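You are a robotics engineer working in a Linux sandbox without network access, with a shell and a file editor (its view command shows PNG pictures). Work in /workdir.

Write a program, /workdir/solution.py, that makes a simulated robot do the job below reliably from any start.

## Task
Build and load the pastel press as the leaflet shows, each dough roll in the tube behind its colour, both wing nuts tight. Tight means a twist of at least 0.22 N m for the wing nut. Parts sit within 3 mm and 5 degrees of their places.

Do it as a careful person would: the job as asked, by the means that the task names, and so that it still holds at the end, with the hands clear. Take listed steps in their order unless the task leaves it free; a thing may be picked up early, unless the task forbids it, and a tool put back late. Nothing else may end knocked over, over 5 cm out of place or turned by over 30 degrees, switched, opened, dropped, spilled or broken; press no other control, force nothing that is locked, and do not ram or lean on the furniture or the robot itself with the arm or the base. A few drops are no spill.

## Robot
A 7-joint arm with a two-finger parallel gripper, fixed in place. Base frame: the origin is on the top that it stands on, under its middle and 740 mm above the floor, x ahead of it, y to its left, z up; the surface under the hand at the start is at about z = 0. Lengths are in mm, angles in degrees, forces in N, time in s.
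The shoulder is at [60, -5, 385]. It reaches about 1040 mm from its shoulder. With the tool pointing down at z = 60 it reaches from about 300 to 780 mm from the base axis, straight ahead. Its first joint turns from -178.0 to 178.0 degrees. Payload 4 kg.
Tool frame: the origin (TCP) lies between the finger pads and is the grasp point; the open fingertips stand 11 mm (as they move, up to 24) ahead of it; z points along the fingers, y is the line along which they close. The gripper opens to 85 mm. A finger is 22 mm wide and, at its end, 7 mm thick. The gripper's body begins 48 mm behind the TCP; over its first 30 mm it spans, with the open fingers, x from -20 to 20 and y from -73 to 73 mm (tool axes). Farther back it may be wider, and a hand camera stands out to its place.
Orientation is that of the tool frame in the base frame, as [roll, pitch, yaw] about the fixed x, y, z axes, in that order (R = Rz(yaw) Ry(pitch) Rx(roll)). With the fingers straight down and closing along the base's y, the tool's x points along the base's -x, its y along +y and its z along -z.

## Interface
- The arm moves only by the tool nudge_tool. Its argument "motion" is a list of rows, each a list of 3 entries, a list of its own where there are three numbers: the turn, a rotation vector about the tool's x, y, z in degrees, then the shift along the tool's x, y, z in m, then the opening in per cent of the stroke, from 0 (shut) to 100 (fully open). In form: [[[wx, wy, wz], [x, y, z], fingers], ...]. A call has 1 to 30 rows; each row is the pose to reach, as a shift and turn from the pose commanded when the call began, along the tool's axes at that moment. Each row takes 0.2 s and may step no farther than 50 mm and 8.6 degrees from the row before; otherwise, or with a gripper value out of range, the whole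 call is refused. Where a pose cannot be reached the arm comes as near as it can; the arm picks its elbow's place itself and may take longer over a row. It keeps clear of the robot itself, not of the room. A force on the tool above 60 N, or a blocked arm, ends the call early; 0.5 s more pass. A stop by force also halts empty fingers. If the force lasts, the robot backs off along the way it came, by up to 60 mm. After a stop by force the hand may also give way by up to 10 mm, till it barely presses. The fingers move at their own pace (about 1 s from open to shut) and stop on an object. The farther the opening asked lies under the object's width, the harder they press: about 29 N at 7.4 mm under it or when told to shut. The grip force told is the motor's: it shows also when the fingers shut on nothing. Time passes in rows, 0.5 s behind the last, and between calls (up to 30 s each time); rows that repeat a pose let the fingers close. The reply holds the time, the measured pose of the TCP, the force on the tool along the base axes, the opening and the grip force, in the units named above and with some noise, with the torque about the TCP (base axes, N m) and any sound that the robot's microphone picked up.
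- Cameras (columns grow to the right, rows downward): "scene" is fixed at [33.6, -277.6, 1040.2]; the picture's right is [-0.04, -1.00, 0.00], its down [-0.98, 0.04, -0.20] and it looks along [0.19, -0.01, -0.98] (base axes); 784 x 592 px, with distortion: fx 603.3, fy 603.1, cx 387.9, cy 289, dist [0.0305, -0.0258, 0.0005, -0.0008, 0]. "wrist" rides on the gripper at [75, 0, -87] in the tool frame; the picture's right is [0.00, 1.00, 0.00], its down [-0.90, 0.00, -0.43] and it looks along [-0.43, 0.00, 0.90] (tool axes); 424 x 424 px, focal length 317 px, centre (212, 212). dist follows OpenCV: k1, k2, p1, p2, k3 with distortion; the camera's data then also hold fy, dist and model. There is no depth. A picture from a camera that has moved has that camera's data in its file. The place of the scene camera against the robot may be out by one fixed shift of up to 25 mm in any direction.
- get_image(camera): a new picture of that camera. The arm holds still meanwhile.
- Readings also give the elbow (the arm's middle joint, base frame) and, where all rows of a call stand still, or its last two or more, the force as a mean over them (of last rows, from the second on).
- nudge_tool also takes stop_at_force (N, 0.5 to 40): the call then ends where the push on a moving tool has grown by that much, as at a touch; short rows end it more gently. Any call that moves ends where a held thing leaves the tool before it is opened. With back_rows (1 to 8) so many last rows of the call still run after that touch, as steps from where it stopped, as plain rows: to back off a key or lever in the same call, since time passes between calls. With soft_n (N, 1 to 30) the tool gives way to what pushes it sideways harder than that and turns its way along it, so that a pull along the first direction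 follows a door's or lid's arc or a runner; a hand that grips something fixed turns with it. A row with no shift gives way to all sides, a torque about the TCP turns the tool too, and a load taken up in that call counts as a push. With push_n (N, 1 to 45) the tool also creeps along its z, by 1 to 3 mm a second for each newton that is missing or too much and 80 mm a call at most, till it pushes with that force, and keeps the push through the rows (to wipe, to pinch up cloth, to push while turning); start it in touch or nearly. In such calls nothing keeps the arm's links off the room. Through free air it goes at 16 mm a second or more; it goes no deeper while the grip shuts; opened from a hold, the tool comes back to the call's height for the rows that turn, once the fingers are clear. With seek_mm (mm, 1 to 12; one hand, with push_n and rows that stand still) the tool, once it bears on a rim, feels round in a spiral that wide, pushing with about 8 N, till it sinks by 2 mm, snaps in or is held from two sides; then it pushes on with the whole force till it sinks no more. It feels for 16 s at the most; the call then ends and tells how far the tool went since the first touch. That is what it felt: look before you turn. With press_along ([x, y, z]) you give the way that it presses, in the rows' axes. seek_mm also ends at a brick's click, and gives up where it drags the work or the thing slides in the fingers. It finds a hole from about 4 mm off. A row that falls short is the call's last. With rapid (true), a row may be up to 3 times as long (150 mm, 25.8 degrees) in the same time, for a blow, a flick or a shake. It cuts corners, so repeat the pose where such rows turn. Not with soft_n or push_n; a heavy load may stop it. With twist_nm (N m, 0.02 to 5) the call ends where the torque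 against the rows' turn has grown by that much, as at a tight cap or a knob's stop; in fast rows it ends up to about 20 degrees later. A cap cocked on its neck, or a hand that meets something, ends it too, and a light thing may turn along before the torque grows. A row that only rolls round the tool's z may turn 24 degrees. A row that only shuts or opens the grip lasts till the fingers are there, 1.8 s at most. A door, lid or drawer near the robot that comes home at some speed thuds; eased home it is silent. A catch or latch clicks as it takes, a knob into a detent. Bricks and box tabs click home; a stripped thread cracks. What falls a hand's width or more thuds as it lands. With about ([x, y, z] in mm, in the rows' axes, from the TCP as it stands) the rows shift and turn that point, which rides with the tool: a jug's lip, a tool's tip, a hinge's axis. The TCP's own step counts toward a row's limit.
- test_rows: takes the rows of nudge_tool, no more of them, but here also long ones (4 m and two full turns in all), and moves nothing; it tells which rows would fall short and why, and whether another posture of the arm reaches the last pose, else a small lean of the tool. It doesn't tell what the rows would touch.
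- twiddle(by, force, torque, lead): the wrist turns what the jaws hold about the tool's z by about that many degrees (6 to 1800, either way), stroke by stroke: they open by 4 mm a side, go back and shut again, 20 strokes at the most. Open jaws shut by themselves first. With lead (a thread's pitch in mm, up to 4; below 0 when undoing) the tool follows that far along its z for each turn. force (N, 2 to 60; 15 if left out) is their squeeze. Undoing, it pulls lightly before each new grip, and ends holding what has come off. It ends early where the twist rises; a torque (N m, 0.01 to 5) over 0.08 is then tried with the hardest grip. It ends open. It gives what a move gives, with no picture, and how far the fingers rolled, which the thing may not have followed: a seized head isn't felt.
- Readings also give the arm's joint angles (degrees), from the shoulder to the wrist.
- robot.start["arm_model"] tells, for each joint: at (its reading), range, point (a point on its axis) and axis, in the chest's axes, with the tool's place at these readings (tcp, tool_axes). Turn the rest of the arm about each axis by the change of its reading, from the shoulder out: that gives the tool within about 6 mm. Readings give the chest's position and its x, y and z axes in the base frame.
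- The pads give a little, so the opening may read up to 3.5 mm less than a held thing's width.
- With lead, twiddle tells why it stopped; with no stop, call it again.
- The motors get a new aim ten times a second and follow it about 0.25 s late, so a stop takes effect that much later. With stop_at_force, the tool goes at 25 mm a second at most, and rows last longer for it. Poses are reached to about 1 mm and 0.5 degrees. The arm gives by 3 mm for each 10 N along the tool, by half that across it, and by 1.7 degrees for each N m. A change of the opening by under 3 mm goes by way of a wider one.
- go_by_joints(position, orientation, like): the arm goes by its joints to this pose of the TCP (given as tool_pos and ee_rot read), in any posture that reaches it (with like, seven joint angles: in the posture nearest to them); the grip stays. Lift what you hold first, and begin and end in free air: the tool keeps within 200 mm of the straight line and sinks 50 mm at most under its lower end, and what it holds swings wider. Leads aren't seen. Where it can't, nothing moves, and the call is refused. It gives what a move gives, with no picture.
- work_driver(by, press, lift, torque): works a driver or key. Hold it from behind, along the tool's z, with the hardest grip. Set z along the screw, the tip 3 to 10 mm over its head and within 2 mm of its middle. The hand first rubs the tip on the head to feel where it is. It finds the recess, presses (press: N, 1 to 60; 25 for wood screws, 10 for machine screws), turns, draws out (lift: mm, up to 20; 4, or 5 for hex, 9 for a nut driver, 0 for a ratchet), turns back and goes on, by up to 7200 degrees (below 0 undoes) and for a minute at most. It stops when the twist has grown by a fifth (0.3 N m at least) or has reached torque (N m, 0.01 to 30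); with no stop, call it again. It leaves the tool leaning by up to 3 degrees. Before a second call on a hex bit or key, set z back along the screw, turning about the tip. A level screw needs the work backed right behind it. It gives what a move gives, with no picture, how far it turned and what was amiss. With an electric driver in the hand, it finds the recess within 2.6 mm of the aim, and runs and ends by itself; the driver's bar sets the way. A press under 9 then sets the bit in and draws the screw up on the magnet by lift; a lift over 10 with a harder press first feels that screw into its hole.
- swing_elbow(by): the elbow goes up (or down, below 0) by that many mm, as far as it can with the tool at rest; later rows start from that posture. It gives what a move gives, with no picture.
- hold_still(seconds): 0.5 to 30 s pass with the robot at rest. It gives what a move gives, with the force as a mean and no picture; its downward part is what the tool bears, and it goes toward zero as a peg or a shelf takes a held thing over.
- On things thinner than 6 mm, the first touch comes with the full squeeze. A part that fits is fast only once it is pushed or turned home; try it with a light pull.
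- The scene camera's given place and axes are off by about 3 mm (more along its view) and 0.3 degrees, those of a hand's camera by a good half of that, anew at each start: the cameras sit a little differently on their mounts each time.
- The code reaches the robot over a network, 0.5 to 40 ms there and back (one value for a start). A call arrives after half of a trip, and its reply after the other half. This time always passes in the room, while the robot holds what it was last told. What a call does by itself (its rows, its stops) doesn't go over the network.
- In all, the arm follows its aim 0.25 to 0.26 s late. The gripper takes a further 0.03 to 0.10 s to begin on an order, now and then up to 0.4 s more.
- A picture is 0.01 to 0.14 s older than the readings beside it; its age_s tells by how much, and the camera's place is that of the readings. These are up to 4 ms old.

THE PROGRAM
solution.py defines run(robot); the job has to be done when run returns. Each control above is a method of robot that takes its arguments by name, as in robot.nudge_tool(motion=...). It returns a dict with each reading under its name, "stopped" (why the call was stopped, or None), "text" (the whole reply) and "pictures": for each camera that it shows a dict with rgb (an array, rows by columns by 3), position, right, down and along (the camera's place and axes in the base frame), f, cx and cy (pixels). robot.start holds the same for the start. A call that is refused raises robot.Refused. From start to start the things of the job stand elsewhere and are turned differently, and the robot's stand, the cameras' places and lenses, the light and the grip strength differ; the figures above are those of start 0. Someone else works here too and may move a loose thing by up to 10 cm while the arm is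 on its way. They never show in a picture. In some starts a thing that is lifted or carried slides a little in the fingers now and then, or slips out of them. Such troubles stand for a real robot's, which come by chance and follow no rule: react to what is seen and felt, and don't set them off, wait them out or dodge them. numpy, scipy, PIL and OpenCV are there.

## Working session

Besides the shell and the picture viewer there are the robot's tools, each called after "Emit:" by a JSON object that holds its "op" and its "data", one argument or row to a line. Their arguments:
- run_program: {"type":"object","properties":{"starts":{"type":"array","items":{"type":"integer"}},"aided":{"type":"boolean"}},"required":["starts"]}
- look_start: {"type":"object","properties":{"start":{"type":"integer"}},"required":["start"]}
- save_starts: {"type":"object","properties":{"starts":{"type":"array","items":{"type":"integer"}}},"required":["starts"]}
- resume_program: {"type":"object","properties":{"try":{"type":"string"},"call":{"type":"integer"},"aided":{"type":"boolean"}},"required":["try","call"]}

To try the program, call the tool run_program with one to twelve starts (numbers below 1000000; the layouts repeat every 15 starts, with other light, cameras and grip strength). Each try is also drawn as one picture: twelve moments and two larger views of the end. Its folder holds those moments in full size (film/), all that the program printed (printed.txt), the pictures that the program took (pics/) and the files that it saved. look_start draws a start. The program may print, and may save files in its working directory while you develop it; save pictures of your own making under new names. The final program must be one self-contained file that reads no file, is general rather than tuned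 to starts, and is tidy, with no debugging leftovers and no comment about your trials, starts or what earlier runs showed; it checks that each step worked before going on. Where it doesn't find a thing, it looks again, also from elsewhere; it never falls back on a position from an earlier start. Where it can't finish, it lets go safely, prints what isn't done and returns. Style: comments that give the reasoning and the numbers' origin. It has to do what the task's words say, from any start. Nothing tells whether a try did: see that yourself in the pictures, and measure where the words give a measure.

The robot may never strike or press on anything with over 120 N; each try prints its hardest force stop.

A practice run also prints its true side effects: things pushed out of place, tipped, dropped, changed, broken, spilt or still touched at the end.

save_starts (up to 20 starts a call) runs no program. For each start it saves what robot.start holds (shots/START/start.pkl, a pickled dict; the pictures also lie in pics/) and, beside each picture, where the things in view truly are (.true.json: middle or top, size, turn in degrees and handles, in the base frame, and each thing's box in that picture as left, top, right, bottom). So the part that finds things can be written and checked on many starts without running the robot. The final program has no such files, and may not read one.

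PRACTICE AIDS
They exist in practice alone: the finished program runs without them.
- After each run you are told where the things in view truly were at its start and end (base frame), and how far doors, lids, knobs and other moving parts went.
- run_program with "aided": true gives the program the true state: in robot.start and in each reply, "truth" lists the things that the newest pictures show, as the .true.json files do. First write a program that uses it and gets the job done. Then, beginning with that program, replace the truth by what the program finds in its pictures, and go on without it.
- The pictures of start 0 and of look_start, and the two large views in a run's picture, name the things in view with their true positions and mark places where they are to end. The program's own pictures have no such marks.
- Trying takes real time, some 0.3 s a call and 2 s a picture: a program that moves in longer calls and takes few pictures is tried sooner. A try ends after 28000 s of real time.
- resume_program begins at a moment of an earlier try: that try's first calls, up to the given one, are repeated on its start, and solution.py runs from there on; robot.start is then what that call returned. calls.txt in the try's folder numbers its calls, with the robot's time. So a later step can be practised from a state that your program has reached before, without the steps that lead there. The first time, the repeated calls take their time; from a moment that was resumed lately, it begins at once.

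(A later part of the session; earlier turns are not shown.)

```bash
cd /workdir && wc -l src/* && cat dev/build.sh && cat dev/log.py && cat src/10_geometry.py src/20_models.py
```

```text
   165 src/10_geometry.py
   182 src/20_models.py
   268 src/30_vision.py
    82 src/40_kinematics.py
   117 src/50_arm.py
   194 src/55_room.py
   243 src/60_finding.py
    33 src/62_clutter.py
   130 src/65_hand.py
   289 src/70_looking.py
   268 src/75_gripping.py
   180 src/80_job.py
  2151 total
#!/bin/bash
# build.sh [extra dev files]: solution.py from src; without extras it is the final file, free of the dev lines
cd /workdir
if [ $# -gt 0 ]; then cat src/[0-9]*.py "$@" > solution.py; else cat src/[0-9]*.py | grep -v '  #dev$' > solution.py; fi
python3 - <<'P'
import re
s=open('/workdir/solution.py').read()
open('/workdir/solution.py','w').write(re.sub(r'\n{4,}','\n\n\n',s).rstrip('\n')+'\n')
P
python3 -m py_compile solution.py


# ---- development only ----
import pickle as _pickle, time as _time, os as _os, traceback as _tb
np.set_printoptions(precision=2,suppress=True,linewidth=200)
_S={'n':0,'t':0,'k':0}
def desc(T): return '%s yaw %.2f tilt %s'%(T[:3,3],heading(T[:3,0]),np.degrees(T[:2,2]))
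def note(*a):
    with open('notes.txt','a') as f: print(_S['n'],'t%.0f'%_S['t'],*[('%.2f'%x if isinstance(x,float) else x) for x in a],file=f)
def truly(thing):
    c=[t for t in _S.get('truth',[]) if thing.model.name in t['name'] and (thing.colour or '') in t['name']]
    if not c: return 'T?'
    t=min(c,key=lambda t:np.linalg.norm(thing.middle-t['centre']))
    return 'T%s t%d'%((t['centre']-thing.middle).round(1),t['tilt'])
def wrong(thing):
    c=[t for t in _S.get('all',{}).values() if thing.model.name in t['name'] and (thing.colour or '') in t['name']]
    return bool(c) and min(np.linalg.norm(thing.middle-t['centre']) for t in c)>4
def show(tag,views,things):
    views=views if isinstance(views,list) else [views]; ims=[]
    for v in views:
        s=2; im=cv2.resize(np.clip(v.rgb,0,255).astype('u1'),None,fx=s,fy=s,interpolation=cv2.INTER_CUBIC)
        for t in things:
            P,px,n=v.contour(t.model,t.T,[q for u in things if u is not t for q in u.solids()])
            if not len(P): continue
            o,w=v.find_edges(px,n,1.5)
            for p,oo,ww in zip(px,o,w):
                q=np.round((p+0.5)*s-0.5).astype(int)
                im[q[1]:q[1]+2,q[0]:q[0]+2]=(0,255,0) if ww>0 and abs(oo)<0.5 else ((255,255,0) if ww>0 and abs(oo)<1.2 else (255,0,0))
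        ims.append(im)
    if ims:
        while len(ims)>3 and len(ims)%3: ims.append(0*ims[0])
        cv2.imwrite('s%04d_%s.jpg'%(_S['n'],tag),np.vstack([np.hstack(ims[i:i+3]) for i in range(0,len(ims),3)])[...,::-1])
class _Log:
    def __init__(s,r):
        s._r=r; s.start=r.start; s.Refused=r.Refused; s.f=open('log.pkl','wb'); s.txt=open('log.txt','w')
        s._put('start',{},r.start)
    def _put(s,name,kw,rep):
        _pickle.dump((_S['n'],name,kw,rep),s.f); s.f.flush(); _S['t']=rep.get('t',_S['t']); _S['truth']=rep.get('truth') or _S.get('truth',[])
        _S.setdefault('all',{}).update({(t['name'],tuple(t['centre'])):t for t in _S['truth']})
        k={a:b for a,b in kw.items() if a!='motion'}
        if 'motion' in kw: k['rows']=len(kw['motion']); m=kw['motion'][-1]; k['last']=[np.round(m[0],1).tolist(),np.round(np.array(m[1])*1000,2).tolist(),round(m[2],1)]
        t=' | '.join(l for l in rep['text'].split('\n') if not l.startswith(('chest','elbow','joints allow')))
        print(_S['n'],name,k,'=>',t,file=s.txt,flush=True)
    def __getattr__(s,name):
        f=getattr(s._r,name)
        def g(**kw):
            try: rep=f(**kw)
            except s.Refused as e:
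                _S['n']+=1; print(_S['n'],name,'REFUSED',e,file=s.txt,flush=True); raise
            _S['n']+=1; s._put(name,kw,rep); return rep
        return g
_run=run
def run(robot):
    t0=_time.time(); c0=_time.process_time()
    try: _run(_Log(robot))
    except Exception:
        note(_tb.format_exc()); print(_tb.format_exc()[-600:])
    note('END real %.0f cpu %.0f'%(_time.time()-t0,_time.process_time()-c0))
import math
from functools import lru_cache
from itertools import product

import cv2
import numpy as np
from scipy import ndimage, optimize
from scipy.spatial.transform import Rotation

# ---------------------------------------------------------------------------
# Geometry. Lengths are in mm, angles in degrees; a pose is a 4 x 4 matrix.
# ---------------------------------------------------------------------------

X, Y, Z = np.eye(3)


def unit(v):
    return v / np.maximum(np.linalg.norm(v, axis=-1, keepdims=True), 1e-9)


def pose(place=(0, 0, 0), axes=None):
    T = np.eye(4)
    T[:3, 3] = place
    if axes is not None:
        T[:3, :3] = axes
    return T


def shift(x, y, z):
    return pose((x, y, z))


def turn(axis, degrees=1.0):
    """The pose that turns by degrees times the length of axis."""
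    return pose(axes=cv2.Rodrigues(np.radians(np.asarray(axis, float) * degrees))[0])


def turn_vector(T):
    return Rotation.from_matrix(T[:3, :3]).as_rotvec(degrees=True)


def inverse(T):
    return np.linalg.inv(T)


def apply(T, points):
    return np.asarray(points, float) @ T[:3, :3].T + T[:3, 3]


def heading(v):
    return math.degrees(math.atan2(v[1], v[0]))


def angle_between(a, b):
    return math.degrees(math.acos(max(-1, min(a @ b / math.sqrt((a @ a) * (b @ b)), 1))))


def flat_pose(x, y, z, yaw):
    return shift(x, y, z) @ turn(Z, yaw)


def difference(A, B):
    """Shift and turn from pose A to pose B, in A's axes."""
    D = inverse(A) @ B
    return D[:3, 3], turn_vector(D)


def between(A, B, share):
    move, rotation = difference(A, B)
    return A @ pose(move * share) @ turn(rotation, share)


class Solid:
    """A box, or a cylinder along its own z, given by its middle and half sizes."""

    def __init__(self, T, half, is_round):
        self.T, self.half, self.is_round = T, np.array(half, float), is_round
        self.radius = np.sqrt(self.half @ self.half)

    def moved(self, T):
        return Solid(T @ self.T, self.half, self.is_round)

    def distance(self, points):
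        """Signed distance of the points from the surface, below 0 inside."""
        p = (points - self.T[:3, 3]) @ self.T[:3, :3]
        x, y, z = (np.abs(p[..., i]) for i in range(3))
        beyond = [np.hypot(x, y) - self.half[0]] if self.is_round else [x - self.half[0], y - self.half[1]]
        beyond = np.array(beyond + [z - self.half[2]])
        return np.sqrt(np.square(np.maximum(beyond, 0)).sum(0)) + np.minimum(beyond.max(0), 0)

    def hides(self, points, eye, grow):
        """Which points the solid, grown by that much, hides from the eye."""
        p = (points - self.T[:3, 3]) @ self.T[:3, :3]
        d = (eye - points) @ self.T[:3, :3]
        d[np.abs(d) < 1e-9] = 1e-9
        half = self.half + grow
        a, b = (-half - p) / d, (half - p) / d
        enter, leave = np.minimum(a, b), np.maximum(a, b)
        if self.is_round:
            dd = (d[:, :2] ** 2).sum(1)
            mid = -(p[:, :2] * d[:, :2]).sum(1) / dd
            square = mid ** 2 - ((p[:, :2] ** 2).sum(1) - half[0] ** 2) / dd
            width = np.where(square > 0, np.sqrt(np.abs(square)), -1)
            enter[:, :2], leave[:, :2] = (mid - width)[:, None], (mid + width)[:, None]
        return np.maximum(enter.max(1), 0) < np.minimum(leave.min(1), 1)

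    def outline(self):
        """Few points that span the solid: a long one gets rings of them all along."""
        ring = circle(0, 0, 0, 1, 0.4)[0][:, :2] if self.is_round else [(1, 1), (1, -1), (-1, 1), (-1, -1)]
        levels = np.linspace(-1, 1, int(self.half[2] / 25) + 2)
        return apply(self.T, np.c_[np.tile(ring, (len(levels), 1)), levels.repeat(len(ring))] * self.half)

    def surface(self, step):
        """Points on the surface, about a step apart."""
        ticks = [np.linspace(-h, h, int(np.ceil(2 * h / step)) + 1) for h in self.half]
        if self.is_round:
            r = self.half[0]
            rings = [(r, z) for z in ticks[2]]
            rings += [(s, z) for s in np.arange(0, r - step / 2, step) for z in ticks[2][[0, -1]]]
            p = np.vstack([circle(0, 0, z, s, step)[0] for s, z in rings])
        else:
            p = np.stack(np.meshgrid(*ticks), -1).reshape(-1, 3)
            p = p[(np.abs(p) > self.half - 1e-6).any(1)]
        return apply(self.T, p)


def box(x, y, z):
    """A box from its ranges along the three axes."""
    low, high = np.sort([x, y, z]).T
    return Solid(pose((low + high) / 2), (high - low) / 2, False)


def cylinder(radius, z, x=0, y=0):
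    return Solid(shift(x, y, (z[0] + z[1]) / 2), (radius, radius, abs(z[1] - z[0]) / 2), True)


def line(a, b, step=3.0):
    """Points and tangents along a straight edge; its corners are left out."""
    a, b = np.array(a, float), np.array(b, float)
    n = max(int(np.linalg.norm(b - a) / step), 1)
    return a + np.outer((np.arange(n) + 0.5) / n, b - a), np.tile(unit(b - a), (n, 1))


def circle(x, y, z, radius, step=1.6):
    n = max(int(2 * np.pi * radius / step), 8)
    a = np.arange(n) * 2 * np.pi / n
    c, s = np.cos(a), np.sin(a)
    return np.c_[x + radius * c, y + radius * s, np.full(n, z)], np.c_[-s, c, np.zeros(n)]


def join(curves):
    return tuple(np.vstack(part) for part in zip(*curves))


def rectangle(x, y, z, corner=0.0, step=3.0):
    """The four sides of a level rectangle, less its rounded corners."""
    return join([line((x[0] + corner, v, z), (x[1] - corner, v, z), step) for v in y]
                + [line((u, y[0] + corner, z), (u, y[1] - corner, z), step) for u in x])


def box_edges(x, y, z, corner=1.0, step=3.0):
    return join([rectangle(x, y, h, corner, step) for h in z]
                + [line((u, v, z[0]), (u, v, z[1]), step) for u in x for v in y])


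# ---------------------------------------------------------------------------
# The parts, as measured in close hand-camera pictures. Each one's origin is in
# the middle of its underside, with x along its length.
# ---------------------------------------------------------------------------

BOARD_TOP = 8.0
PLATE_TOP = 18.0                      # of the press base
SLAB_TOP = PLATE_TOP + 16.0
BLOCK_TOP = SLAB_TOP + 22.0
TUBE_TOP = SLAB_TOP + 55.0
ROLL_TOP = SLAB_TOP + 38.0
RAM_TOP = ROLL_TOP + 40.0
BAR_TOP = RAM_TOP + 16.0
STUD_TOP = 140.0
STUDS = (-92.0, 92.0)
BORES = (-54.0, -18.0, 18.0, 54.0)    # of the block; the colour chips lie in front of them
CHIP_Y = -43.5
NUT_HEIGHT = 12.0                     # of its hub
PITCH = 1.5                           # the studs are M10
RACK_COLUMNS = (-78.0, -26.0, 26.0, 78.0)
RACK_ROWS = {"roll": -58.0, "ram": 0.0, "tube": 58.0}
RACK_TOP = 10.0


class Model:
    """A part's solids, the edges that it shows, and the cylinders whose outline it shows."""

    def __init__(self, name, solids, edges, outlined=(), rounded=(), is_round=False):
        self.name, self.solids, self.outlined, self.is_round = name, solids, outlined, is_round
        # A rounded edge shows only as an outline, where just one of its faces is seen: (curve, their normals).
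        self.rounded = rounded
        self.points, self.tangents = join(edges)
        self.surface = np.vstack([s.surface(max(4.0, s.half.max() / 12)) for s in solids])
        self.middle = (self.surface.min(0) + self.surface.max(0)) / 2
        self.size = np.ptp(self.surface, axis=0)
        self.radius = np.linalg.norm(self.surface - self.middle, axis=1).max()

    def contour(self, eye):
        """Edge points and tangents for an eye at that place in the part's frame."""
        curves = [(self.points, self.tangents)]
        for (points, tangents), side, top in self.rounded:
            outline = ((eye - points) * side).sum(1) * ((eye - points) @ top) < 0
            curves.append((points[outline], tangents[outline]))
        for c in self.outlined:
            middle, (r, _, h) = c.T[:3, 3], c.half
            to_eye = (eye - middle) * (1, 1, 0)
            near = r / np.linalg.norm(to_eye)
            if near < 0.9:
                e = unit(to_eye)
                for side in (-1, 1):
                    p = middle + r * (near * e + side * np.sqrt(1 - near ** 2) * np.cross(Z, e))
                    curves.append(line(p - h * Z, p + h * Z, 2.0))
        return join(curves)


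def plank(name, length, width, height, holes=()):
    ranges = (-length / 2, length / 2), (-width / 2, width / 2), (0, height)
    rims = [circle(x, 0, height, r) for x, r in holes]
    return Model(name, [box(*ranges)], [box_edges(*ranges)] + rims)


def make_base():
    # The plate's edges are rounded: its outline runs 4 mm over its foot and 2 mm under its top.
    plate = (-110, 110), (-55, 55), (4, PLATE_TOP - 2)
    studs = [cylinder(5, (PLATE_TOP, STUD_TOP - 1), x) for x in STUDS]
    threads = [cylinder(5, (104, STUD_TOP - 1), x) for x in STUDS]
    rim = box((-80, 80), (-30, 30), (PLATE_TOP - 2, PLATE_TOP + 4))
    label = PLATE_TOP + 0.3
    edges = [rectangle(*plate[:2], 4, corner=4)]
    edges += [line((x, -52, label), (x, -35, label), 2) for x in (-80.3, 80.3)]
    edges += [rectangle((x - 14.2, x + 14.2), (CHIP_Y - 8, CHIP_Y + 8), label, 4, 2) for x in BORES]
    edges += [circle(x, 0, STUD_TOP, 4.0, 0.8) for x in STUDS]
    rounded = [(line((-106, 55 * s, 16), (106, 55 * s, 16)), s * Y, Z) for s in (-1, 1)]
    rounded += [(line((110 * s, -51, 16), (110 * s, 51, 16)), s * X, Z) for s in (-1, 1)]
    core = box((-106, 106), (-51, 51), (0, PLATE_TOP))
    return Model("base", [core, box(*plate), rim] + studs, edges, threads, rounded)


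def make_rack():
    body = (-105, 105), (-85, 85), (0, RACK_TOP)
    holes = [circle(x, RACK_ROWS["ram"], RACK_TOP, 8.5, 1.0) for x in RACK_COLUMNS]
    return Model("rack", [box(*body)], [rectangle(*body[:2], RACK_TOP, 2, 5)] + holes)


def make_turned(name, steps, rims, rounded_rims=()):
    solids = [cylinder(r, z) for r, z in steps]
    rounded = [(circle(0, 0, z, r), circle(0, 0, 0, r)[0], Z) for r, z in rounded_rims]
    return Model(name, solids, [circle(0, 0, z, r) for r, z in rims], solids, rounded, is_round=True)


def make_nut():
    hub = cylinder(11, (0, NUT_HEIGHT))
    wings = [box((side * 10, side * 24), (-2.5, 2.5), (4, 24)) for side in (-1, 1)]
    edges = [circle(0, 0, NUT_HEIGHT, 11, 1.2), circle(0, 0, 0, 11), circle(0, 0, NUT_HEIGHT, 5, 1.0)]
    edges += [line((side * 14, y, 21), (side * 22, y, 21), 1.2) for side in (-1, 1) for y in (-2.5, 2.5)]
    return Model("wing nut", [hub] + wings, edges, [hub])


BOARD = Model("board", [box((-380, 380), (-115, 115), (0, BOARD_TOP))],
              [rectangle((-380, 380), (-115, 115), BOARD_TOP, 2, 8)])
RACK = make_rack()
BASE = make_base()
SLAB = plank("slab", 150, 50, 16)
BLOCK = plank("block", 212, 44, 22, [(x, 11.5) for x in BORES] + [(x, 5.5) for x in STUDS])
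BAR = plank("bar", 212, 30, 16, [(x, 5.6) for x in STUDS])
TUBE = make_turned("tube", [(11, (0, 55))], [(11, 0), (10.9, 54.8), (8.1, 54.8), (8.1, 0)])
ROLL = make_turned("roll", [(7.5, (0, 38))], [(7.3, 0)], [(7.3, 38)])
RAM = make_turned("ram", [(7.5, (0, 26)), (11, (26, 40))], [(7.3, 0), (11, 26), (10.8, 40)])
NUT = make_nut()


class Group:
    """Things that move as one, in the frame of the first. It can be fitted like a model."""

    def __init__(self, things):
        self.members = [(t.model, inverse(things[0].T) @ t.T) for t in things]
        self.solids = [s.moved(T) for model, T in self.members for s in model.solids]
        self.middle = things[0].model.middle

    def contour(self, eye):
        curves = [(T, model.contour(apply(inverse(T), eye))) for model, T in self.members]
        return join([(apply(T, points), tangents @ T[:3, :3].T) for T, (points, tangents) in curves])


class Thing:
    """A part of the job and where it is believed to be."""

    def __init__(self, model, T, colour=None):
        self.model, self.T, self.colour = model, T, colour

    def __str__(self):
        return f"{self.colour} {self.model.name}" if self.colour else self.model.name

    @property
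    def middle(self):
        return apply(self.T, self.model.middle)

    def solids(self):
        return [s.moved(self.T) for s in self.model.solids]


# ---------------------------------------------------------------------------
# The hand, in the tool frame, from the data sheet and side views of it.
# ---------------------------------------------------------------------------

STROKE = 85.0
PAD_HALF = 11.0
# The hand camera's place and axes (right, down, along): it looks in by 25.5 degrees.
MOUNT = shift(75, 0, -87.4) @ turn(Y, -25.5) @ turn(Z, 90)


def fingertip(opening):
    """How far the tips stand ahead of the TCP: they swing on links 57 mm long."""
    return np.sqrt(57.2 ** 2 - (opening / 2 - 5.2) ** 2) - 32.6


def finger_solids(opening):
    tip, y = fingertip(opening), opening / 2
    pads = [box((-PAD_HALF, PAD_HALF), (s * y, s * (y + 7)), (tip - 38, tip)) for s in (-1, 1)]
    backs = [box((-8, 8), (s * (y + 7), s * (y + 13.5)), (tip - 38, tip - 6)) for s in (-1, 1)]
    return pads + backs


def body_solids(opening):
    tip, y = fingertip(opening), opening / 2
    links = []
    for s in (-1, 1):
        links += [box((-17.5, 17.5), (s * y, s * (y + 15)), (tip - 52, tip - 38)),
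                  box((-14, 14), (s * y, s * (y + 32)), (tip - 62, tip - 41)),
                  box((-14, 14), (0, s * max(y + 32, 56)), (tip - 82, tip - 62)),
                  box((-14, 14), (0, s * max(y + 32, 67)), (-92, tip - 82))]
    camera = Solid(MOUNT @ shift(0, 0, -13), (13, 13, 12), False)
    return links + [box((-20, 20), (-42, 42), (-101, -48)), cylinder(39, (-300, -101)),
                    box((-54, -30), (-19, 19), (-119, -82)), camera, box((37, 70), (-6, 6), (-126, -104)),
                    box((33, 78), (-46, 46), (-165, -139)), cylinder(55, (-360, -230))]


def hand_in_view(tool, opening):
    """The parts of the hand that its camera can see: the fingers, their links and the palm."""
    return [s.moved(tool) for s in finger_solids(opening) + body_solids(opening)[:9]]
```

```bash
cd /workdir && cat src/30_vision.py src/40_kinematics.py
```

```text
# ---------------------------------------------------------------------------
# Seeing: a part's edges are projected into the pictures and its pose is moved
# till they lie on the edges found there.
# ---------------------------------------------------------------------------

# Ranges of the three tone values for each colour, once the camera's cast is taken out.
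TONES = {
    "green": ((3.2, 5.6), (-0.26, -0.11), (-0.2, 0.03)),      # the table, and the press base
    "board": ((3.8, 5.6), (0.04, 0.15), (-0.3, -0.12)),
    "rack": ((3.8, 5.6), (0.16, 0.26), (-0.42, -0.24)),
    "walnut": ((3.4, 5.1), (0.17, 0.32), (-0.2, -0.06)),
    "white": ((4.85, 5.6), (-0.03, 0.04), (-0.07, 0.03)),
    "steel": ((4.35, 5.6), (-0.06, 0.04), (-0.06, 0.08)),
    "black": ((2.0, 4.45), (-0.06, 0.05), (-0.05, 0.1)),
    "brass": ((2.8, 5.4), (0.08, 0.7), (-2.5, -0.6)),
    "yellow": ((3.6, 5.4), (0.15, 0.38), (-1.2, -0.62)),
    "blue": ((3.0, 5.2), (-0.4, -0.05), (0.5, 1.2)),
    "brown": ((3.2, 5.0), (0.45, 0.8), (-0.4, -0.12)),
}
TONE_BLUR = np.array([0.12, 0.03, 0.04], np.float32)
TABLE_TONE = np.array([0, -0.17, -0.10])
DOUGH = ("yellow", "blue", "brown", "white")


class Camera:
    """A pinhole camera at a pose, with the solids of the hand in front of it."""

    def __init__(self, T, focal, centre, size, hand=()):
        self.T, self.focal, self.centre, self.size, self.hand = T, focal, centre, size, list(hand)

    @property
    def eye(self):
        return self.T[:3, 3]

    def project(self, points):
        p = (points - self.eye) @ self.T[:3, :3]
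        return p[..., :2] / np.maximum(p[..., 2:], 1.0) * self.focal + self.centre

    def ray(self, pixels):
        p = (np.asarray(pixels, float) - self.centre) / self.focal
        return np.concatenate([p, np.ones_like(p[..., :1])], -1) @ self.T[:3, :3].T

    def on_level(self, pixels, z):
        d = self.ray(pixels)
        return self.eye + d * (z - self.eye[2]) / np.minimum(d[..., 2:], -1e-3)

    def inside(self, pixels, border=3):
        return ((pixels > border) & (pixels < self.size - 1 - border)).all(-1)

    def sees(self, points, others=()):
        """Which points are in the picture and hidden neither by the hand nor by other solids."""
        seen = self.inside(self.project(points))
        if not seen.any():
            return seen
        # Only solids that reach into the cone from the eye round the points can hide any.
        rays = unit(points[seen] - self.eye)
        middle = unit(rays.mean(0))
        cone = np.arccos(min((rays @ middle).min(), 1))
        for solids, grow in ((self.hand, 1.5), (others, -0.4)):
            for solid in solids:
                to = solid.T[:3, 3] - self.eye
                far = np.sqrt(to @ to)
                if far < solid.radius + 3 or np.arccos(to @ middle / far * 0.999999) < cone + np.arcsin((solid.radius + 3) / far):
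                    seen[seen] = ~solid.hides(points[seen], self.eye, grow)
        return seen


class View(Camera):
    """A picture, freed of distortion, with its camera."""

    def __init__(self, picture):
        u, _, vt = np.linalg.svd(np.c_[picture["right"], picture["down"], picture["along"]])
        self.given = pose(picture["position"], u @ vt)
        rgb = picture["rgb"]
        focal = np.array([picture["f"], picture.get("fy", picture["f"])])
        centre = np.array([picture["cx"], picture["cy"]]) - 0.5    # counted from a pixel's middle
        super().__init__(self.given, focal, centre, np.array(rgb.shape[1::-1]))
        if "dist" in picture:
            K = np.array([[focal[0], 0, centre[0]], [0, focal[1], centre[1]], [0, 0, 1]])
            rgb = cv2.undistort(rgb, K, np.array(picture["dist"], float))
        self.rgb = rgb.astype(np.float32)
        self.smooth = cv2.GaussianBlur(self.rgb, (0, 0), 0.6)
        # Tone: the log of the brightness, and the logs of red and of blue over green.
        log = np.log(self.smooth + 8)
        self.tone = np.dstack([log.mean(2), log[..., 0] - log[..., 1], log[..., 2] - log[..., 1]])
        self.likenesses = {}

    @property
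    def tool(self):
        """The tool's pose when a picture of the hand camera was taken."""
        return self.given @ inverse(MOUNT)

    def likeness(self, colours):
        """For each pixel, 0 to 1: how much it looks like one of these colours."""
        if colours not in self.likenesses:
            maps = []
            for low, high in (np.array(TONES[colour], np.float32).T for colour in colours):
                beyond = np.maximum(np.maximum(low - self.tone, self.tone - high), 0) / TONE_BLUR
                maps.append(np.exp(-0.5 * np.square(beyond).sum(2)))
            self.likenesses[colours] = np.max(maps, 0)
        return self.likenesses[colours]

    def cover(self, solids):
        """The pixels that these solids cover."""
        mask = np.zeros(self.size[::-1], np.uint8)
        for solid in solids:
            points = solid.outline()
            points = points[(points - self.eye) @ self.T[:3, 2] > 10]
            if len(points) > 2:
                corners = np.round(self.project(points) * 8).astype(np.int32)
                cv2.fillConvexPoly(mask, cv2.convexHull(corners), 1, shift=3)
        return mask

    def sample(self, pixels, image=None):
        """The image's values at an array of pixel places."""
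        image = self.smooth if image is None else image
        flat = pixels.reshape(-1, 2).astype(np.float32)
        # remap takes maps with sides under 32768 only, so the list is folded.
        folded = np.pad(flat, ((0, -len(flat) % 512 + 512), (0, 0))).reshape(-1, 512, 2)
        values = cv2.remap(image, folded, None, cv2.INTER_LINEAR, borderMode=cv2.BORDER_REPLICATE)
        return values.reshape(-1, *image.shape[2:])[:len(flat)].reshape(pixels.shape[:-1] + image.shape[2:])

    def contour(self, model, T, others=()):
        """The visible edge points of a part, with their pixels and normals in the picture."""
        points, tangents = model.contour(apply(inverse(T), self.eye))
        points, tangents = apply(T, points), tangents @ T[:3, :3].T
        seen = self.sees(points, [s.moved(T) for s in model.solids] + list(others))
        points, tangents = points[seen], tangents[seen]
        pixels = self.project(points)
        along = self.project(points + 0.1 * tangents) - pixels
        # An edge seen nearly end-on is crowded into few pixels and has no direction.
        scale = 0.1 * self.focal[0] / np.linalg.norm(points - self.eye, axis=1)
        keep = np.linalg.norm(along, axis=1) > 0.3 * scale
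        along = unit(along[keep])
        return points[keep], pixels[keep], np.c_[-along[:, 1], along[:, 0]]

    def find_edges(self, pixels, normals, reach):
        """Offset in pixels along each normal to the nearest clear edge, and its weight (0 to 1)."""
        steps = np.arange(-np.ceil(reach) - 1.5, np.ceil(reach) + 1.6, 0.5)
        sideways = normals[:, ::-1] * (1, -1)
        grid = pixels[:, None] + steps[:, None] * normals[:, None]
        left, mid, right = (self.sample(grid + s * sideways[:, None]) for s in (-1, 0, 1))
        profile = (left + mid + right) / 3
        across = np.linalg.norm(profile[:, 2:] - profile[:, :-2], axis=2)
        lengthwise = np.linalg.norm(right - left, axis=2)[:, 1:-1] / 2
        # A step counts against the local brightness, as edges in shade are fainter.
        floor = 2.0 + 0.025 * profile[:, 1:-1].mean(2)
        before, here, after = across[:, :-2], across[:, 1:-1], across[:, 2:]
        steps, floor, lengthwise = steps[2:-2], floor[:, 1:-1], lengthwise[:, 1:-1]
        clear = (here >= before) & (here > after) & (here > floor) & (lengthwise < 0.6 * here)
        strength = clear * here / (here + 2 * floor)
        best = np.argmax(strength * np.exp(-0.5 * (steps / (0.8 * reach)) ** 2), axis=1)
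        i = np.arange(len(best)), best
        bend = np.minimum(before[i] - 2 * here[i] + after[i], -1e-6)
        return steps[best] + np.clip(0.25 * (before[i] - after[i]) / bend, -0.25, 0.25), strength[i]

    def slopes(self, points, normals):
        """How many pixels each point moves along its normal per mm along the base axes."""
        p = (points - self.eye) @ self.T[:3, :3]
        n = normals * self.focal / p[:, 2:]
        return np.c_[n, -(n * p[:, :2]).sum(1) / p[:, 2]] @ self.T[:3, :3].T


def colour_cast(views):
    """The tint that the camera and the light add, judged by the table: the greenest large area."""
    tones = np.vstack([view.tone[::4, ::4].reshape(-1, 3) for view in views])
    tones = tones[(tones[:, 0] > 3.6) & (np.abs(tones[:, 2] - TABLE_TONE[2]) < 0.35)]
    table = np.percentile(tones[:, 1], 12)
    for _ in range(3):
        near = tones[np.abs(tones[:, 1] - table) < 0.05]
        table = np.median(near[:, 1])
    return ((np.median(near, 0) - TABLE_TONE) * (0, 1, 1)).astype(np.float32)


def edge_equations(view, model, T, others, reach, pivot):
    """Rows that tie a small shift and turn of the part about the pivot to the edges' offsets."""
    points, pixels, normals = view.contour(model, T, others)
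    offsets, weights = view.find_edges(pixels, normals, reach)
    slopes = view.slopes(points, normals)
    return np.c_[slopes, np.radians(np.cross(points - pivot, slopes))], offsets, weights


def robust_solve(A, b, weights, stiffness, pull, scale):
    """Least squares with a prior, in which rows far off by the scale count little."""
    x = np.zeros(A.shape[1])
    for _ in range(4):
        # Edge points scatter by about 0.3 pixel and neighbours err alike: 0.6 pixel each.
        w = weights / (1 + ((b - A @ x) / scale) ** 2) ** 2 / 0.6 ** 2
        H = (A * w[:, None]).T @ A + stiffness
        x = np.linalg.solve(H, A.T @ (w * b) + pull)
    return x, H


def moved_about(T, pivot, step):
    return pose(pivot + step[:3]) @ turn(step[3:]) @ pose(-pivot) @ T


def support(views, model, T, others=()):
    """The share of the part's visible edge points that lie on an edge, and their number."""
    hits = []
    for view in views:
        _, pixels, normals = view.contour(model, T, others)
        offsets, weights = view.find_edges(pixels, normals, 1.0)
        hits.append(np.minimum(weights / 0.5, 1) * np.exp(-0.5 * (offsets / 0.9) ** 2))
    hits = np.concatenate(hits)
    return hits.sum() / (len(hits) + 5), len(hits)


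def fit(views, model, T, spread, others=(), reaches=(5, 3, 2, 1.5, 1.5), axes=np.eye(3), pivot=None):
    """The part's pose that best fits the views.

    spread holds how far the pose may be from T: mm along and degrees about the given axes.
    """
    pivot = apply(T, model.middle) if pivot is None else pivot
    frame = np.kron(np.eye(2), axes)
    stiffness = frame @ np.diag(1 / np.square(np.array(spread, float))) @ frame.T
    total = np.zeros(6)
    for reach in reaches:
        now = moved_about(T, pivot, total)
        rows = [edge_equations(v, model, now, others, reach, pivot + total[:3]) for v in views]
        A, b, w = (np.concatenate(part) for part in zip(*rows))
        total += robust_solve(A, b, w, stiffness, -stiffness @ total, 0.6 * reach)[0]
    return moved_about(T, pivot, total)


def fit_tall(views, model, T, spread, others):
    """The best fit of the press and its support, begun from several tilts.

    A degree of tilt moves the studs' ends by 2.4 mm, which takes them out of the edges' reach.
    """
    tilts = [(0, 0)] + [(1.4 * math.cos(a), 1.4 * math.sin(a)) for a in np.arange(6) * math.pi / 3]
    foot = apply(T, PLATE_TOP * Z)
    fits = [fit(views, model, moved_about(T, foot, np.r_[0, 0, 0, tilt, 0]), spread, others) for tilt in tilts]
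    return max(((T, support(views, model, T, others)[0]) for T in fits), key=lambda entry: entry[1])


def calibrate(views, things, spreads):
    """The hand camera's true pose against its given one, from parts seen from several sides.

    The parts' poses and the camera's are fitted together; views and things are updated.
    """
    # The mount is off by about 2 mm and 0.2 degrees.
    spread = np.concatenate([[2.5, 2.5, 2.5, 0.3, 0.3, 0.3]] + list(spreads))
    stiffness = np.diag(1 / np.square(spread))
    starts, pivots = [t.T for t in things], [t.middle for t in things]
    total = np.zeros(len(spread))
    for reach in (5, 4, 3, 2, 1.5, 1.5, 1.5):
        rows = []
        for view in views:
            for i, thing in enumerate(things):
                others = [s for t in things if t is not thing for s in t.solids()]
                J, b, w = edge_equations(view, thing.model, thing.T, others, reach, thing.middle)
                A = np.zeros((len(b), len(total)))
                A[:, 6 * i + 6:6 * i + 12] = J
                # Moving the camera shows like moving the part the other way.
                about_eye = J[:, 3:] + np.radians(np.cross(thing.middle - view.eye, J[:, :3]))
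                A[:, :6] = -np.c_[J[:, :3] @ view.T[:3, :3], about_eye @ view.T[:3, :3]]
                rows.append((A, b, w))
        A, b, w = (np.concatenate(part) for part in zip(*rows))
        total += robust_solve(A, b, w, stiffness, -stiffness @ total, 0.6 * reach)[0]
        correction = pose(total[:3]) @ turn(total[3:6])
        for view in views:
            view.T = view.given @ correction
        for i, thing in enumerate(things):
            thing.T = moved_about(starts[i], pivots[i], total[6 * i + 6:6 * i + 12])
    return correction


# ---------------------------------------------------------------------------
# The arm's geometry, for judging poses and ways before they are tried.
# ---------------------------------------------------------------------------

class Kinematics:
    """The arm with its elbow straight up (third joint at 0), which has a closed-form solution."""

    def __init__(self, model, chest):
        self.range = np.array(model["range"], float)
        points, axes = np.array(model["point"]) + chest, unit(np.array(model["axis"]))
        tool = pose(np.array(model["tcp"]) + chest, np.array(model["tool_axes"]).T)
        # Turn every joint back to 0, where the arm stands straight up.
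        T, upright = np.eye(4), []
        for point, axis, reading in zip(points, axes, model["at"]):
            upright.append(apply(T, point))
            T = T @ pose(point) @ turn(axis, -reading) @ pose(-point)
        tool = T @ tool
        self.shoulder = np.array([*upright[0][:2], upright[1][2]])
        self.upper_arm = upright[3][2] - upright[1][2]
        self.forearm = upright[5][2] - upright[3][2]
        self.hand = tool[2, 3] - upright[5][2]
        self.sideways = upright[5][1] - upright[0][1]
        self.flange = turn(Z, heading(tool[:3, 0]))

    def joints(self, T):
        """Joint angles for a tool pose, or None where the arm is too short or too long for it."""
        shape = self.shape(T)
        if shape is None:
            return None
        bearing, pitch, elbow, ahead, aside, twist = shape
        fifth, sixth = self.wrist(ahead, aside)
        return np.array([bearing, pitch, 0, elbow, fifth, sixth, twist - fifth])

    @staticmethod
    def wrist(ahead, aside):
        """The fifth and sixth joints for a bend of the wrist."""
        way, bend = heading((ahead, aside)), math.hypot(ahead, aside)
        if abs(way) > 115:
            way, bend = way - math.copysign(180, way), -bend
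        # A slight bend to the side is made by swinging the elbow, not by whirling the fifth joint.
        return way * min(abs(bend) / 20, 1), bend

    def shape(self, T):
        """The angles of shoulder and elbow, the wrist's bend ahead and aside, and its twist.

        Unlike the joints, these change smoothly where the wrist is straight.
        """
        x, y, z = (T[:3, 3] - self.hand * T[:3, 2] - self.shoulder).tolist()
        out = math.sqrt(max(x * x + y * y - self.sideways ** 2, 1.0))
        a, b = self.upper_arm, self.forearm
        cosine = (out * out + z * z - a * a - b * b) / (2 * a * b)
        if abs(cosine) >= 1:
            return None
        elbow = math.acos(cosine)
        pitch = math.atan2(out, z) - math.atan2(b * math.sin(elbow), a + b * cosine)
        bearing = math.atan2(y, x) - math.atan2(self.sideways, out)
        c, s, C, S = math.cos(bearing), math.sin(bearing), math.cos(pitch + elbow), math.sin(pitch + elbow)
        forearm = np.array([[C * c, C * s, -S], [-s, c, 0], [S * c, S * s, C]])
        R = (forearm @ T[:3, :3] @ self.flange[:3, :3].T).tolist()
        sine = math.hypot(R[0][2], R[1][2]) + 1e-9
        scale = heading((R[2][2], sine)) / sine
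        ahead, aside = R[0][2] * scale, -R[1][2] * scale
        fifth = self.wrist(ahead, aside)[0]
        last = (heading((R[0][0] + R[1][1], R[0][1] - R[1][0])) - fifth + 180) % 360 - 180
        return [math.degrees(bearing), math.degrees(pitch), math.degrees(elbow), ahead, aside, fifth + last]

    def tool(self, shape):
        bearing, pitch, elbow, ahead, aside, twist = shape
        T = pose(self.shoulder) @ turn(Z, bearing) @ turn(Y, pitch) @ shift(0, self.sideways, self.upper_arm)
        T = T @ turn(Y, elbow) @ shift(0, 0, self.forearm) @ turn((aside, ahead, 0))
        return T @ turn(Z, -twist) @ shift(0, 0, self.hand) @ self.flange

    def slack(self, T):
        """Degrees left to the nearest joint limit or to a straight elbow; below 0 if none."""
        q = self.joints(T)
        if q is None:
            return -90.0
        # Near full stretch 20 degrees of the elbow are only 11 mm; a folded one gives 5 mm a degree.
        return min(150 - abs(q[0]), q[3] - 20, 3 * (self.range[3, 1] - 2 - q[3]),
                   self.range[5, 1] - 6 - abs(q[5]), self.range[6, 1] - 8 - abs(q[6]))
```

```bash
cd /workdir && cat src/50_arm.py src/55_room.py
```

```text
# ---------------------------------------------------------------------------
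# Moving: poses in the base frame are turned into rows for the robot.
# ---------------------------------------------------------------------------

class Trouble(Exception):
    """A step did not work out; it may be tried again."""


def straight(A, B, step=25.0):
    """Poses from A (left out) to B, that many mm and at most 8 degrees apart."""
    move, rotation = difference(A, B)
    n = int(max(np.linalg.norm(move) / step, np.linalg.norm(rotation) / 8) + 0.999) or 1
    return [A @ pose(move * k / n) @ turn(rotation, k / n) for k in range(1, n + 1)]


class Arm:
    """The robot, with its newest readings."""

    def __init__(self, robot):
        self.robot = robot
        start = robot.start
        self.kinematics = Kinematics(start["arm_model"], np.array(start["chest position"]))
        self.lens = View(start["pictures"]["wrist"])
        self.correction = np.eye(4)     # of the hand camera's given pose
        self.cast = 0.0                 # of its colours
        # The tool's reading lies a fixed fraction of a mm off the frame of the camera's poses.
        self.offset = self.lens.tool[:3, 3] - start["tool_pos"]
        self.read(start)
        self.asked = min(self.opening, STROKE)
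        self.aim = self.T               # where the motors' present order takes a free tool
        self.axes = self.T[:3, :3]      # of that order itself, along which the rows count

    def read(self, reply):
        axes = Rotation.from_euler("xyz", reply["ee_rot"], degrees=True).as_matrix()
        self.T = pose(reply["tool_pos"] + self.offset, axes)
        self.opening = reply["grip_width"]
        self.force = np.array(reply.get("mean force", reply["contact_force"]))
        self.torque = np.array(reply["wrist_torque"])
        self.joints = np.array(reply["joint angles"])
        self.stopped = reply["stopped"]

    def nudge(self, rows, **options):
        """One call of rows (turn, shift in mm), with the fingers left as they were asked."""
        motion = [[list(map(float, rotation)), [float(v) / 1000 for v in move], 100 * self.asked / STROKE]
                  for rotation, move in rows]
        try:
            self.read(self.robot.nudge_tool(motion=motion, **options))
        except self.robot.Refused as refusal:
            raise Trouble(f"a move was refused: {refusal}") from refusal

    def call(self, poses, **options):
        """One call through the poses. True if the last one was reached."""
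        self.nudge([(difference(self.aim, T)[1], (T - self.aim)[:3, 3] @ self.axes) for T in poses], **options)
        return self.arrive(poses[-1], self.axes @ self.aim[:3, :3].T @ poses[-1][:3, :3])

    def arrive(self, goal, axes):
        miss, twist = (np.linalg.norm(v) for v in difference(goal, self.T))
        if self.stopped or miss > 6 or twist > 3:
            self.aim, self.axes = self.T, self.T[:3, :3]
            return False
        # A move ends with a steady error and a fresh one of about 0.3 mm. Taking over a third
        # of each small miss learns the first without chasing the second.
        self.aim, self.axes = between(goal, self.T, 0.35 if miss < 1.2 else 0.8), axes
        return True

    def yield_to(self, rows, **options):
        """A call in which something holds the tool, so that a miss says nothing about the arm."""
        self.nudge(rows, **options)
        self.aim, self.axes = self.T, self.T[:3, :3]

    def roll(self, degrees, step, **options):
        """Rolls the tool about its z by up to 180 degrees, that many a row; gives how far it came."""
        before, n = self.T, int(abs(degrees) / step + 0.999)
        self.yield_to([(degrees * min(k / n, 1) * Z, 0 * Z) for k in range(1, n + 3)], **options)
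        return (difference(before, self.T)[1][2] - degrees / 2 + 180) % 360 - 180 + degrees / 2

    def by_joints(self, T):
        """Goes to T in the posture that the ways are planned with; rows let the elbow drift."""
        angles = Rotation.from_matrix(T[:3, :3]).as_euler("xyz", degrees=True)
        self.read(self.robot.go_by_joints(position=list(T[:3, 3] - self.offset), orientation=list(angles),
                                          like=list(self.kinematics.joints(T))))
        return self.arrive(T, T[:3, :3])

    def follow(self, poses, **options):
        """Goes through any number of poses and comes to rest; False if stopped on the way."""
        while poses:
            # Taking over a miss must not make the first row too long, and a turn vector ends at 180.
            poses = straight(self.aim, poses[0], 48) + poses[1:]
            n = 1
            while n < min(len(poses), 28) and np.linalg.norm(difference(self.aim, poses[n])[1]) < 165:
                n += 1
            # The last row is held, so that the arm is at rest when the readings are taken.
            if not self.call(poses[:n] + [poses[n - 1]] * 2, **options):
                return False
            poses = poses[n:]
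        return True

    def line(self, T, step=25.0, **options):
        return self.follow(straight(self.aim, T, step), **options)

    def set_fingers(self, opening):
        self.asked = float(np.clip(opening, 0, STROKE))
        self.nudge([(0 * Z, 0 * Z)] * 2)

    def camera(self, T, opening):
        """The hand camera as it would stand with the tool at T."""
        return Camera(T @ MOUNT, self.lens.focal, self.lens.centre, self.lens.size, hand_in_view(T, opening))

    def picture(self, camera="wrist"):
        view = View(self.robot.get_image(camera=camera)["pictures"][camera])
        if camera == "wrist":
            view.T = view.given @ self.correction
            view.tone -= self.cast
            view.hand = hand_in_view(view.tool, self.opening)
        return view


# ---------------------------------------------------------------------------
# The room: what stands where, whether the hand fits, and ways from pose to pose.
# ---------------------------------------------------------------------------

SAFE_LEVEL = BOARD_TOP + STUD_TOP + 25    # over the studs, wherever the press may have been put

# The robot's own stand: plate, pedestal, pole with its flange, and the arm's column.
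STAND = [box((-95, 122), (-133, 217), (67, 101)), cylinder(113, (0, 67)),
         cylinder(45, (100, 1500), -58, 170), cylinder(50, (100, 440), 60, 0)]
TABLE = box((-3000, 3000), (-3000, 3000), (-100, 0))
# In the board's frame. Till they are seen, leaflets are taken to lean back from 50 mm behind it all along.
WALL = box((-1500, 1500), (345, 500), (0, 1500))
LEAFLETS = box((-1500, 1500), (0, 340), (-250, 0)).moved(shift(0, 165, 0) @ turn(X, 53))


def clustered(points, spare):
    """The points and their spare room in bunches of 12 neighbours, with a ball round each bunch."""
    bunches, pending = [], [np.arange(len(points))]
    while pending:
        members = pending.pop()
        if len(members) <= 12:
            bunches.append(np.resize(members, 12))
        else:
            order = members[np.argsort(points[members, np.ptp(points[members], axis=0).argmax()])]
            pending += np.split(order, [12 * -(-len(order) // 24)])
    points, spare = points[bunches], spare[bunches]
    middles = points.mean(1)
    return points, spare, middles, (np.linalg.norm(points - middles[:, None], axis=2) + spare).max(1)


@lru_cache(maxsize=None)
def hand_bunches(opening):
    fingers = np.vstack([s.surface(4.5) for s in finger_solids(opening)])
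    body = np.vstack([s.surface(10.0 if s.half[2] < 50 else 25.0) for s in body_solids(opening)])
    # The body's measures are less sure than the fingers', and its points lie farther apart: 4 mm spare.
    return clustered(np.vstack([fingers, body]), np.r_[np.zeros(len(fingers)), np.full(len(body), 4.0)])


@lru_cache(maxsize=None)
def part_bunches(model):
    return clustered(model.surface, np.zeros(len(model.surface)))


class Load:
    """The hand at one opening and what it holds, as bunches of points in the tool frame."""

    def __init__(self, opening, thing=None, grip=None):
        self.thing, bunches = thing, hand_bunches(round(opening))
        if thing is not None:
            points, spare, middles, radii = part_bunches(thing.model)
            carried = apply(inverse(grip), points), spare, apply(inverse(grip), middles), radii
            bunches = map(np.concatenate, zip(bunches, carried))
        self.points, self.spare, self.middles, self.radii = bunches

    def lowest(self, T):
        return (self.points.reshape(-1, 3) @ T[2, :3]).min() + T[2, 3]


class Room:
    def __init__(self, kinematics):
        self.kinematics = kinematics
        self.fixed = STAND + [TABLE]
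        self.things = []
        self.board = self.rack = self.clutter = None
        self.press = []         # the base, and the parts that have been put on it

    def set_board(self, T):
        self.things = [t for t in self.things if t is not self.board]
        self.board = Thing(BOARD, T)
        self.things.append(self.board)
        self.fixed = STAND + [TABLE, WALL.moved(T), LEAFLETS.moved(T)]

    def add(self, thing):
        self.things.append(thing)
        if thing.model is RACK:
            self.rack = thing
        if thing.model is BASE:
            self.press = [thing]

    def forget(self, thing):
        self.things = [t for t in self.things if t is not thing]
        self.press = [t for t in self.press if t is not thing]
        if thing is self.rack:
            self.rack = None

    def loose(self):
        return [t for t in self.things if t is not self.board and t not in self.press]

    def set_clutter(self, clutter):
        self.clutter = clutter
        self.fixed[-1] = clutter

    def move_press(self, T):
        motion = T @ inverse(self.press[0].T)
        for thing in self.press:
            thing.T = motion @ thing.T

    def levels(self, points, *but):
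        """The height of what lies under each point, be it the table or a flat part."""
        heights = np.zeros(len(points))
        for thing in self.things:
            if thing not in but and thing.model.radius > 40:
                slab = thing.solids()[0]
                x, y, z = (slab.T[:3, i] for i in range(3))
                top = slab.T[:3, 3] + z * np.sign(z[2]) * slab.half[2]
                level = top[2] - (points - top)[:, :2] @ z[:2] / z[2]
                on = np.c_[points[:, :2], level] - top
                over = (np.abs(on @ x) < slab.half[0]) & (np.abs(on @ y) < slab.half[1])
                heights = np.where(over, np.maximum(heights, level), heights)
        return heights

    def in_rack(self, thing):
        """Whether the thing stands in one of the rack's holes, which go right through."""
        if self.rack is None or abs(thing.T[2, 2]) < 0.9 or thing.model.name not in RACK_ROWS:
            return False
        x, y, _ = np.abs(apply(inverse(self.rack.T), thing.middle))
        return np.hypot(np.abs(x - np.array(RACK_COLUMNS)).min(), min(y, abs(y - RACK_ROWS["tube"]))) < 6

    def rack_top(self, thing):
        return self.rack.solids() if self.in_rack(thing) else []

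    def solids(self, *but):
        return [s for t in self.things if t not in but for s in t.solids()]

    def gaps(self, poses, load, but, reach):
        """The room between the load at these poses and each solid that comes within reach of it."""
        poses = np.array(poses)
        axes, places = poses[:, :3, :3].transpose(0, 2, 1), poses[:, None, :3, 3]
        middles = load.middles @ axes + places
        flat = np.ascontiguousarray(middles.reshape(-1, 3).T)
        low, high, radii = flat.min(1), flat.max(1), np.tile(load.radii, len(poses))
        for solid in self.fixed + self.solids(load.thing, *but):
            middle = solid.T[:3, 3]
            outside = np.maximum(np.maximum(low - middle, middle - high), 0)
            if math.sqrt(outside @ outside) < solid.radius + reach + 30:
                i, k = np.divmod(np.flatnonzero(solid.distance(flat.T) - radii < reach), len(load.radii))
                if len(i):
                    points = load.points[k] @ axes[i] + places[i]
                    yield (solid.distance(points.reshape(-1, 3)) - load.spare[k].ravel()).min()

    def gap(self, T, load, *but):
        """The room round the load, up to 10 mm."""
        return min([10, *self.gaps([T], load, but, 10)])

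    def clear(self, poses, load, margin, *but):
        return all(gap >= margin for gap in self.gaps(poses, load, but, margin))

    def free(self, poses, load, margin, *but):
        return all(self.kinematics.slack(T) > 0 for T in poses) and self.clear(poses, load, margin, *but)

    def swing(self, A, B, step):
        """Poses from A to B with the joints turning evenly, which keeps them within their limits."""
        a, b = self.kinematics.shape(A), self.kinematics.shape(B)
        if a is None or b is None:
            return straight(A, B, step)
        fine = [self.kinematics.tool(q) for q in np.linspace(a, b, 12)]
        longest = max(max(np.linalg.norm(move) / step, np.linalg.norm(rotation) / 7.5)
                      for move, rotation in map(difference, fine, fine[1:]))
        return [self.kinematics.tool(q) for q in np.linspace(a, b, int(11 * longest) + 2)[1:]]

    def way_up(self, T, load, level=SAFE_LEVEL):
        """Corners of a way from T to where the load is over that level, or None."""
        rise = level - load.lowest(T)
        if rise <= 0:
            return [T]
        margin = min(self.gap(T, load), 8) - 1
        outward = heading(T[:3, 3] - self.kinematics.shoulder)
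        # Straight up; else slanting, as close to the shoulder or far from it; else out from under
        # something first.
        for level_first, aside in ((0, 0), (0, 50), (0, 110), (1, 40), (1, 90), (1, 150)):
            for bearing in (0, 180, 45, -45, 90, -90, 135, -135)[:8 if aside else 1]:
                side = pose(apply(turn(Z, outward + bearing), aside * X))
                corners = [T] + [side @ T] * level_first + [shift(0, 0, rise) @ side @ T]
                if self.free(corners[-1:], load, 10) and all(self.free(straight(A, B, 14), load, margin)
                                                             for A, B in zip(corners, corners[1:])):
                    return corners
        return None

    def way(self, A, B, load, step):
        """Poses from A to B that keep the load clear of everything, or None."""
        if difference(A, B)[0] @ difference(A, B)[0] < 150 ** 2 or min(load.lowest(A), load.lowest(B)) > SAFE_LEVEL:
            direct = self.swing(A, B, 20)
            if self.clear(direct, load, 12):
                return self.swing(A, B, step)
        for level in SAFE_LEVEL + np.array([0, 60, 120]):
            up, down = self.way_up(A, load, level), self.way_up(B, load, level)
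            if up and down and self.clear(self.swing(up[-1], down[-1], 25), load, 8):
                # The arm cuts corners by what it lags, a row or two, so each corner is held.
                poses = [P for C, D in zip(up, up[1:]) for P in straight(C, D, 25) + [D]]
                poses += self.swing(up[-1], down[-1], step) + [down[-1]]
                return poses + [P for C, D in zip(down[::-1], down[-2::-1]) for P in straight(C, D, 25) + [D]]
        return None
```

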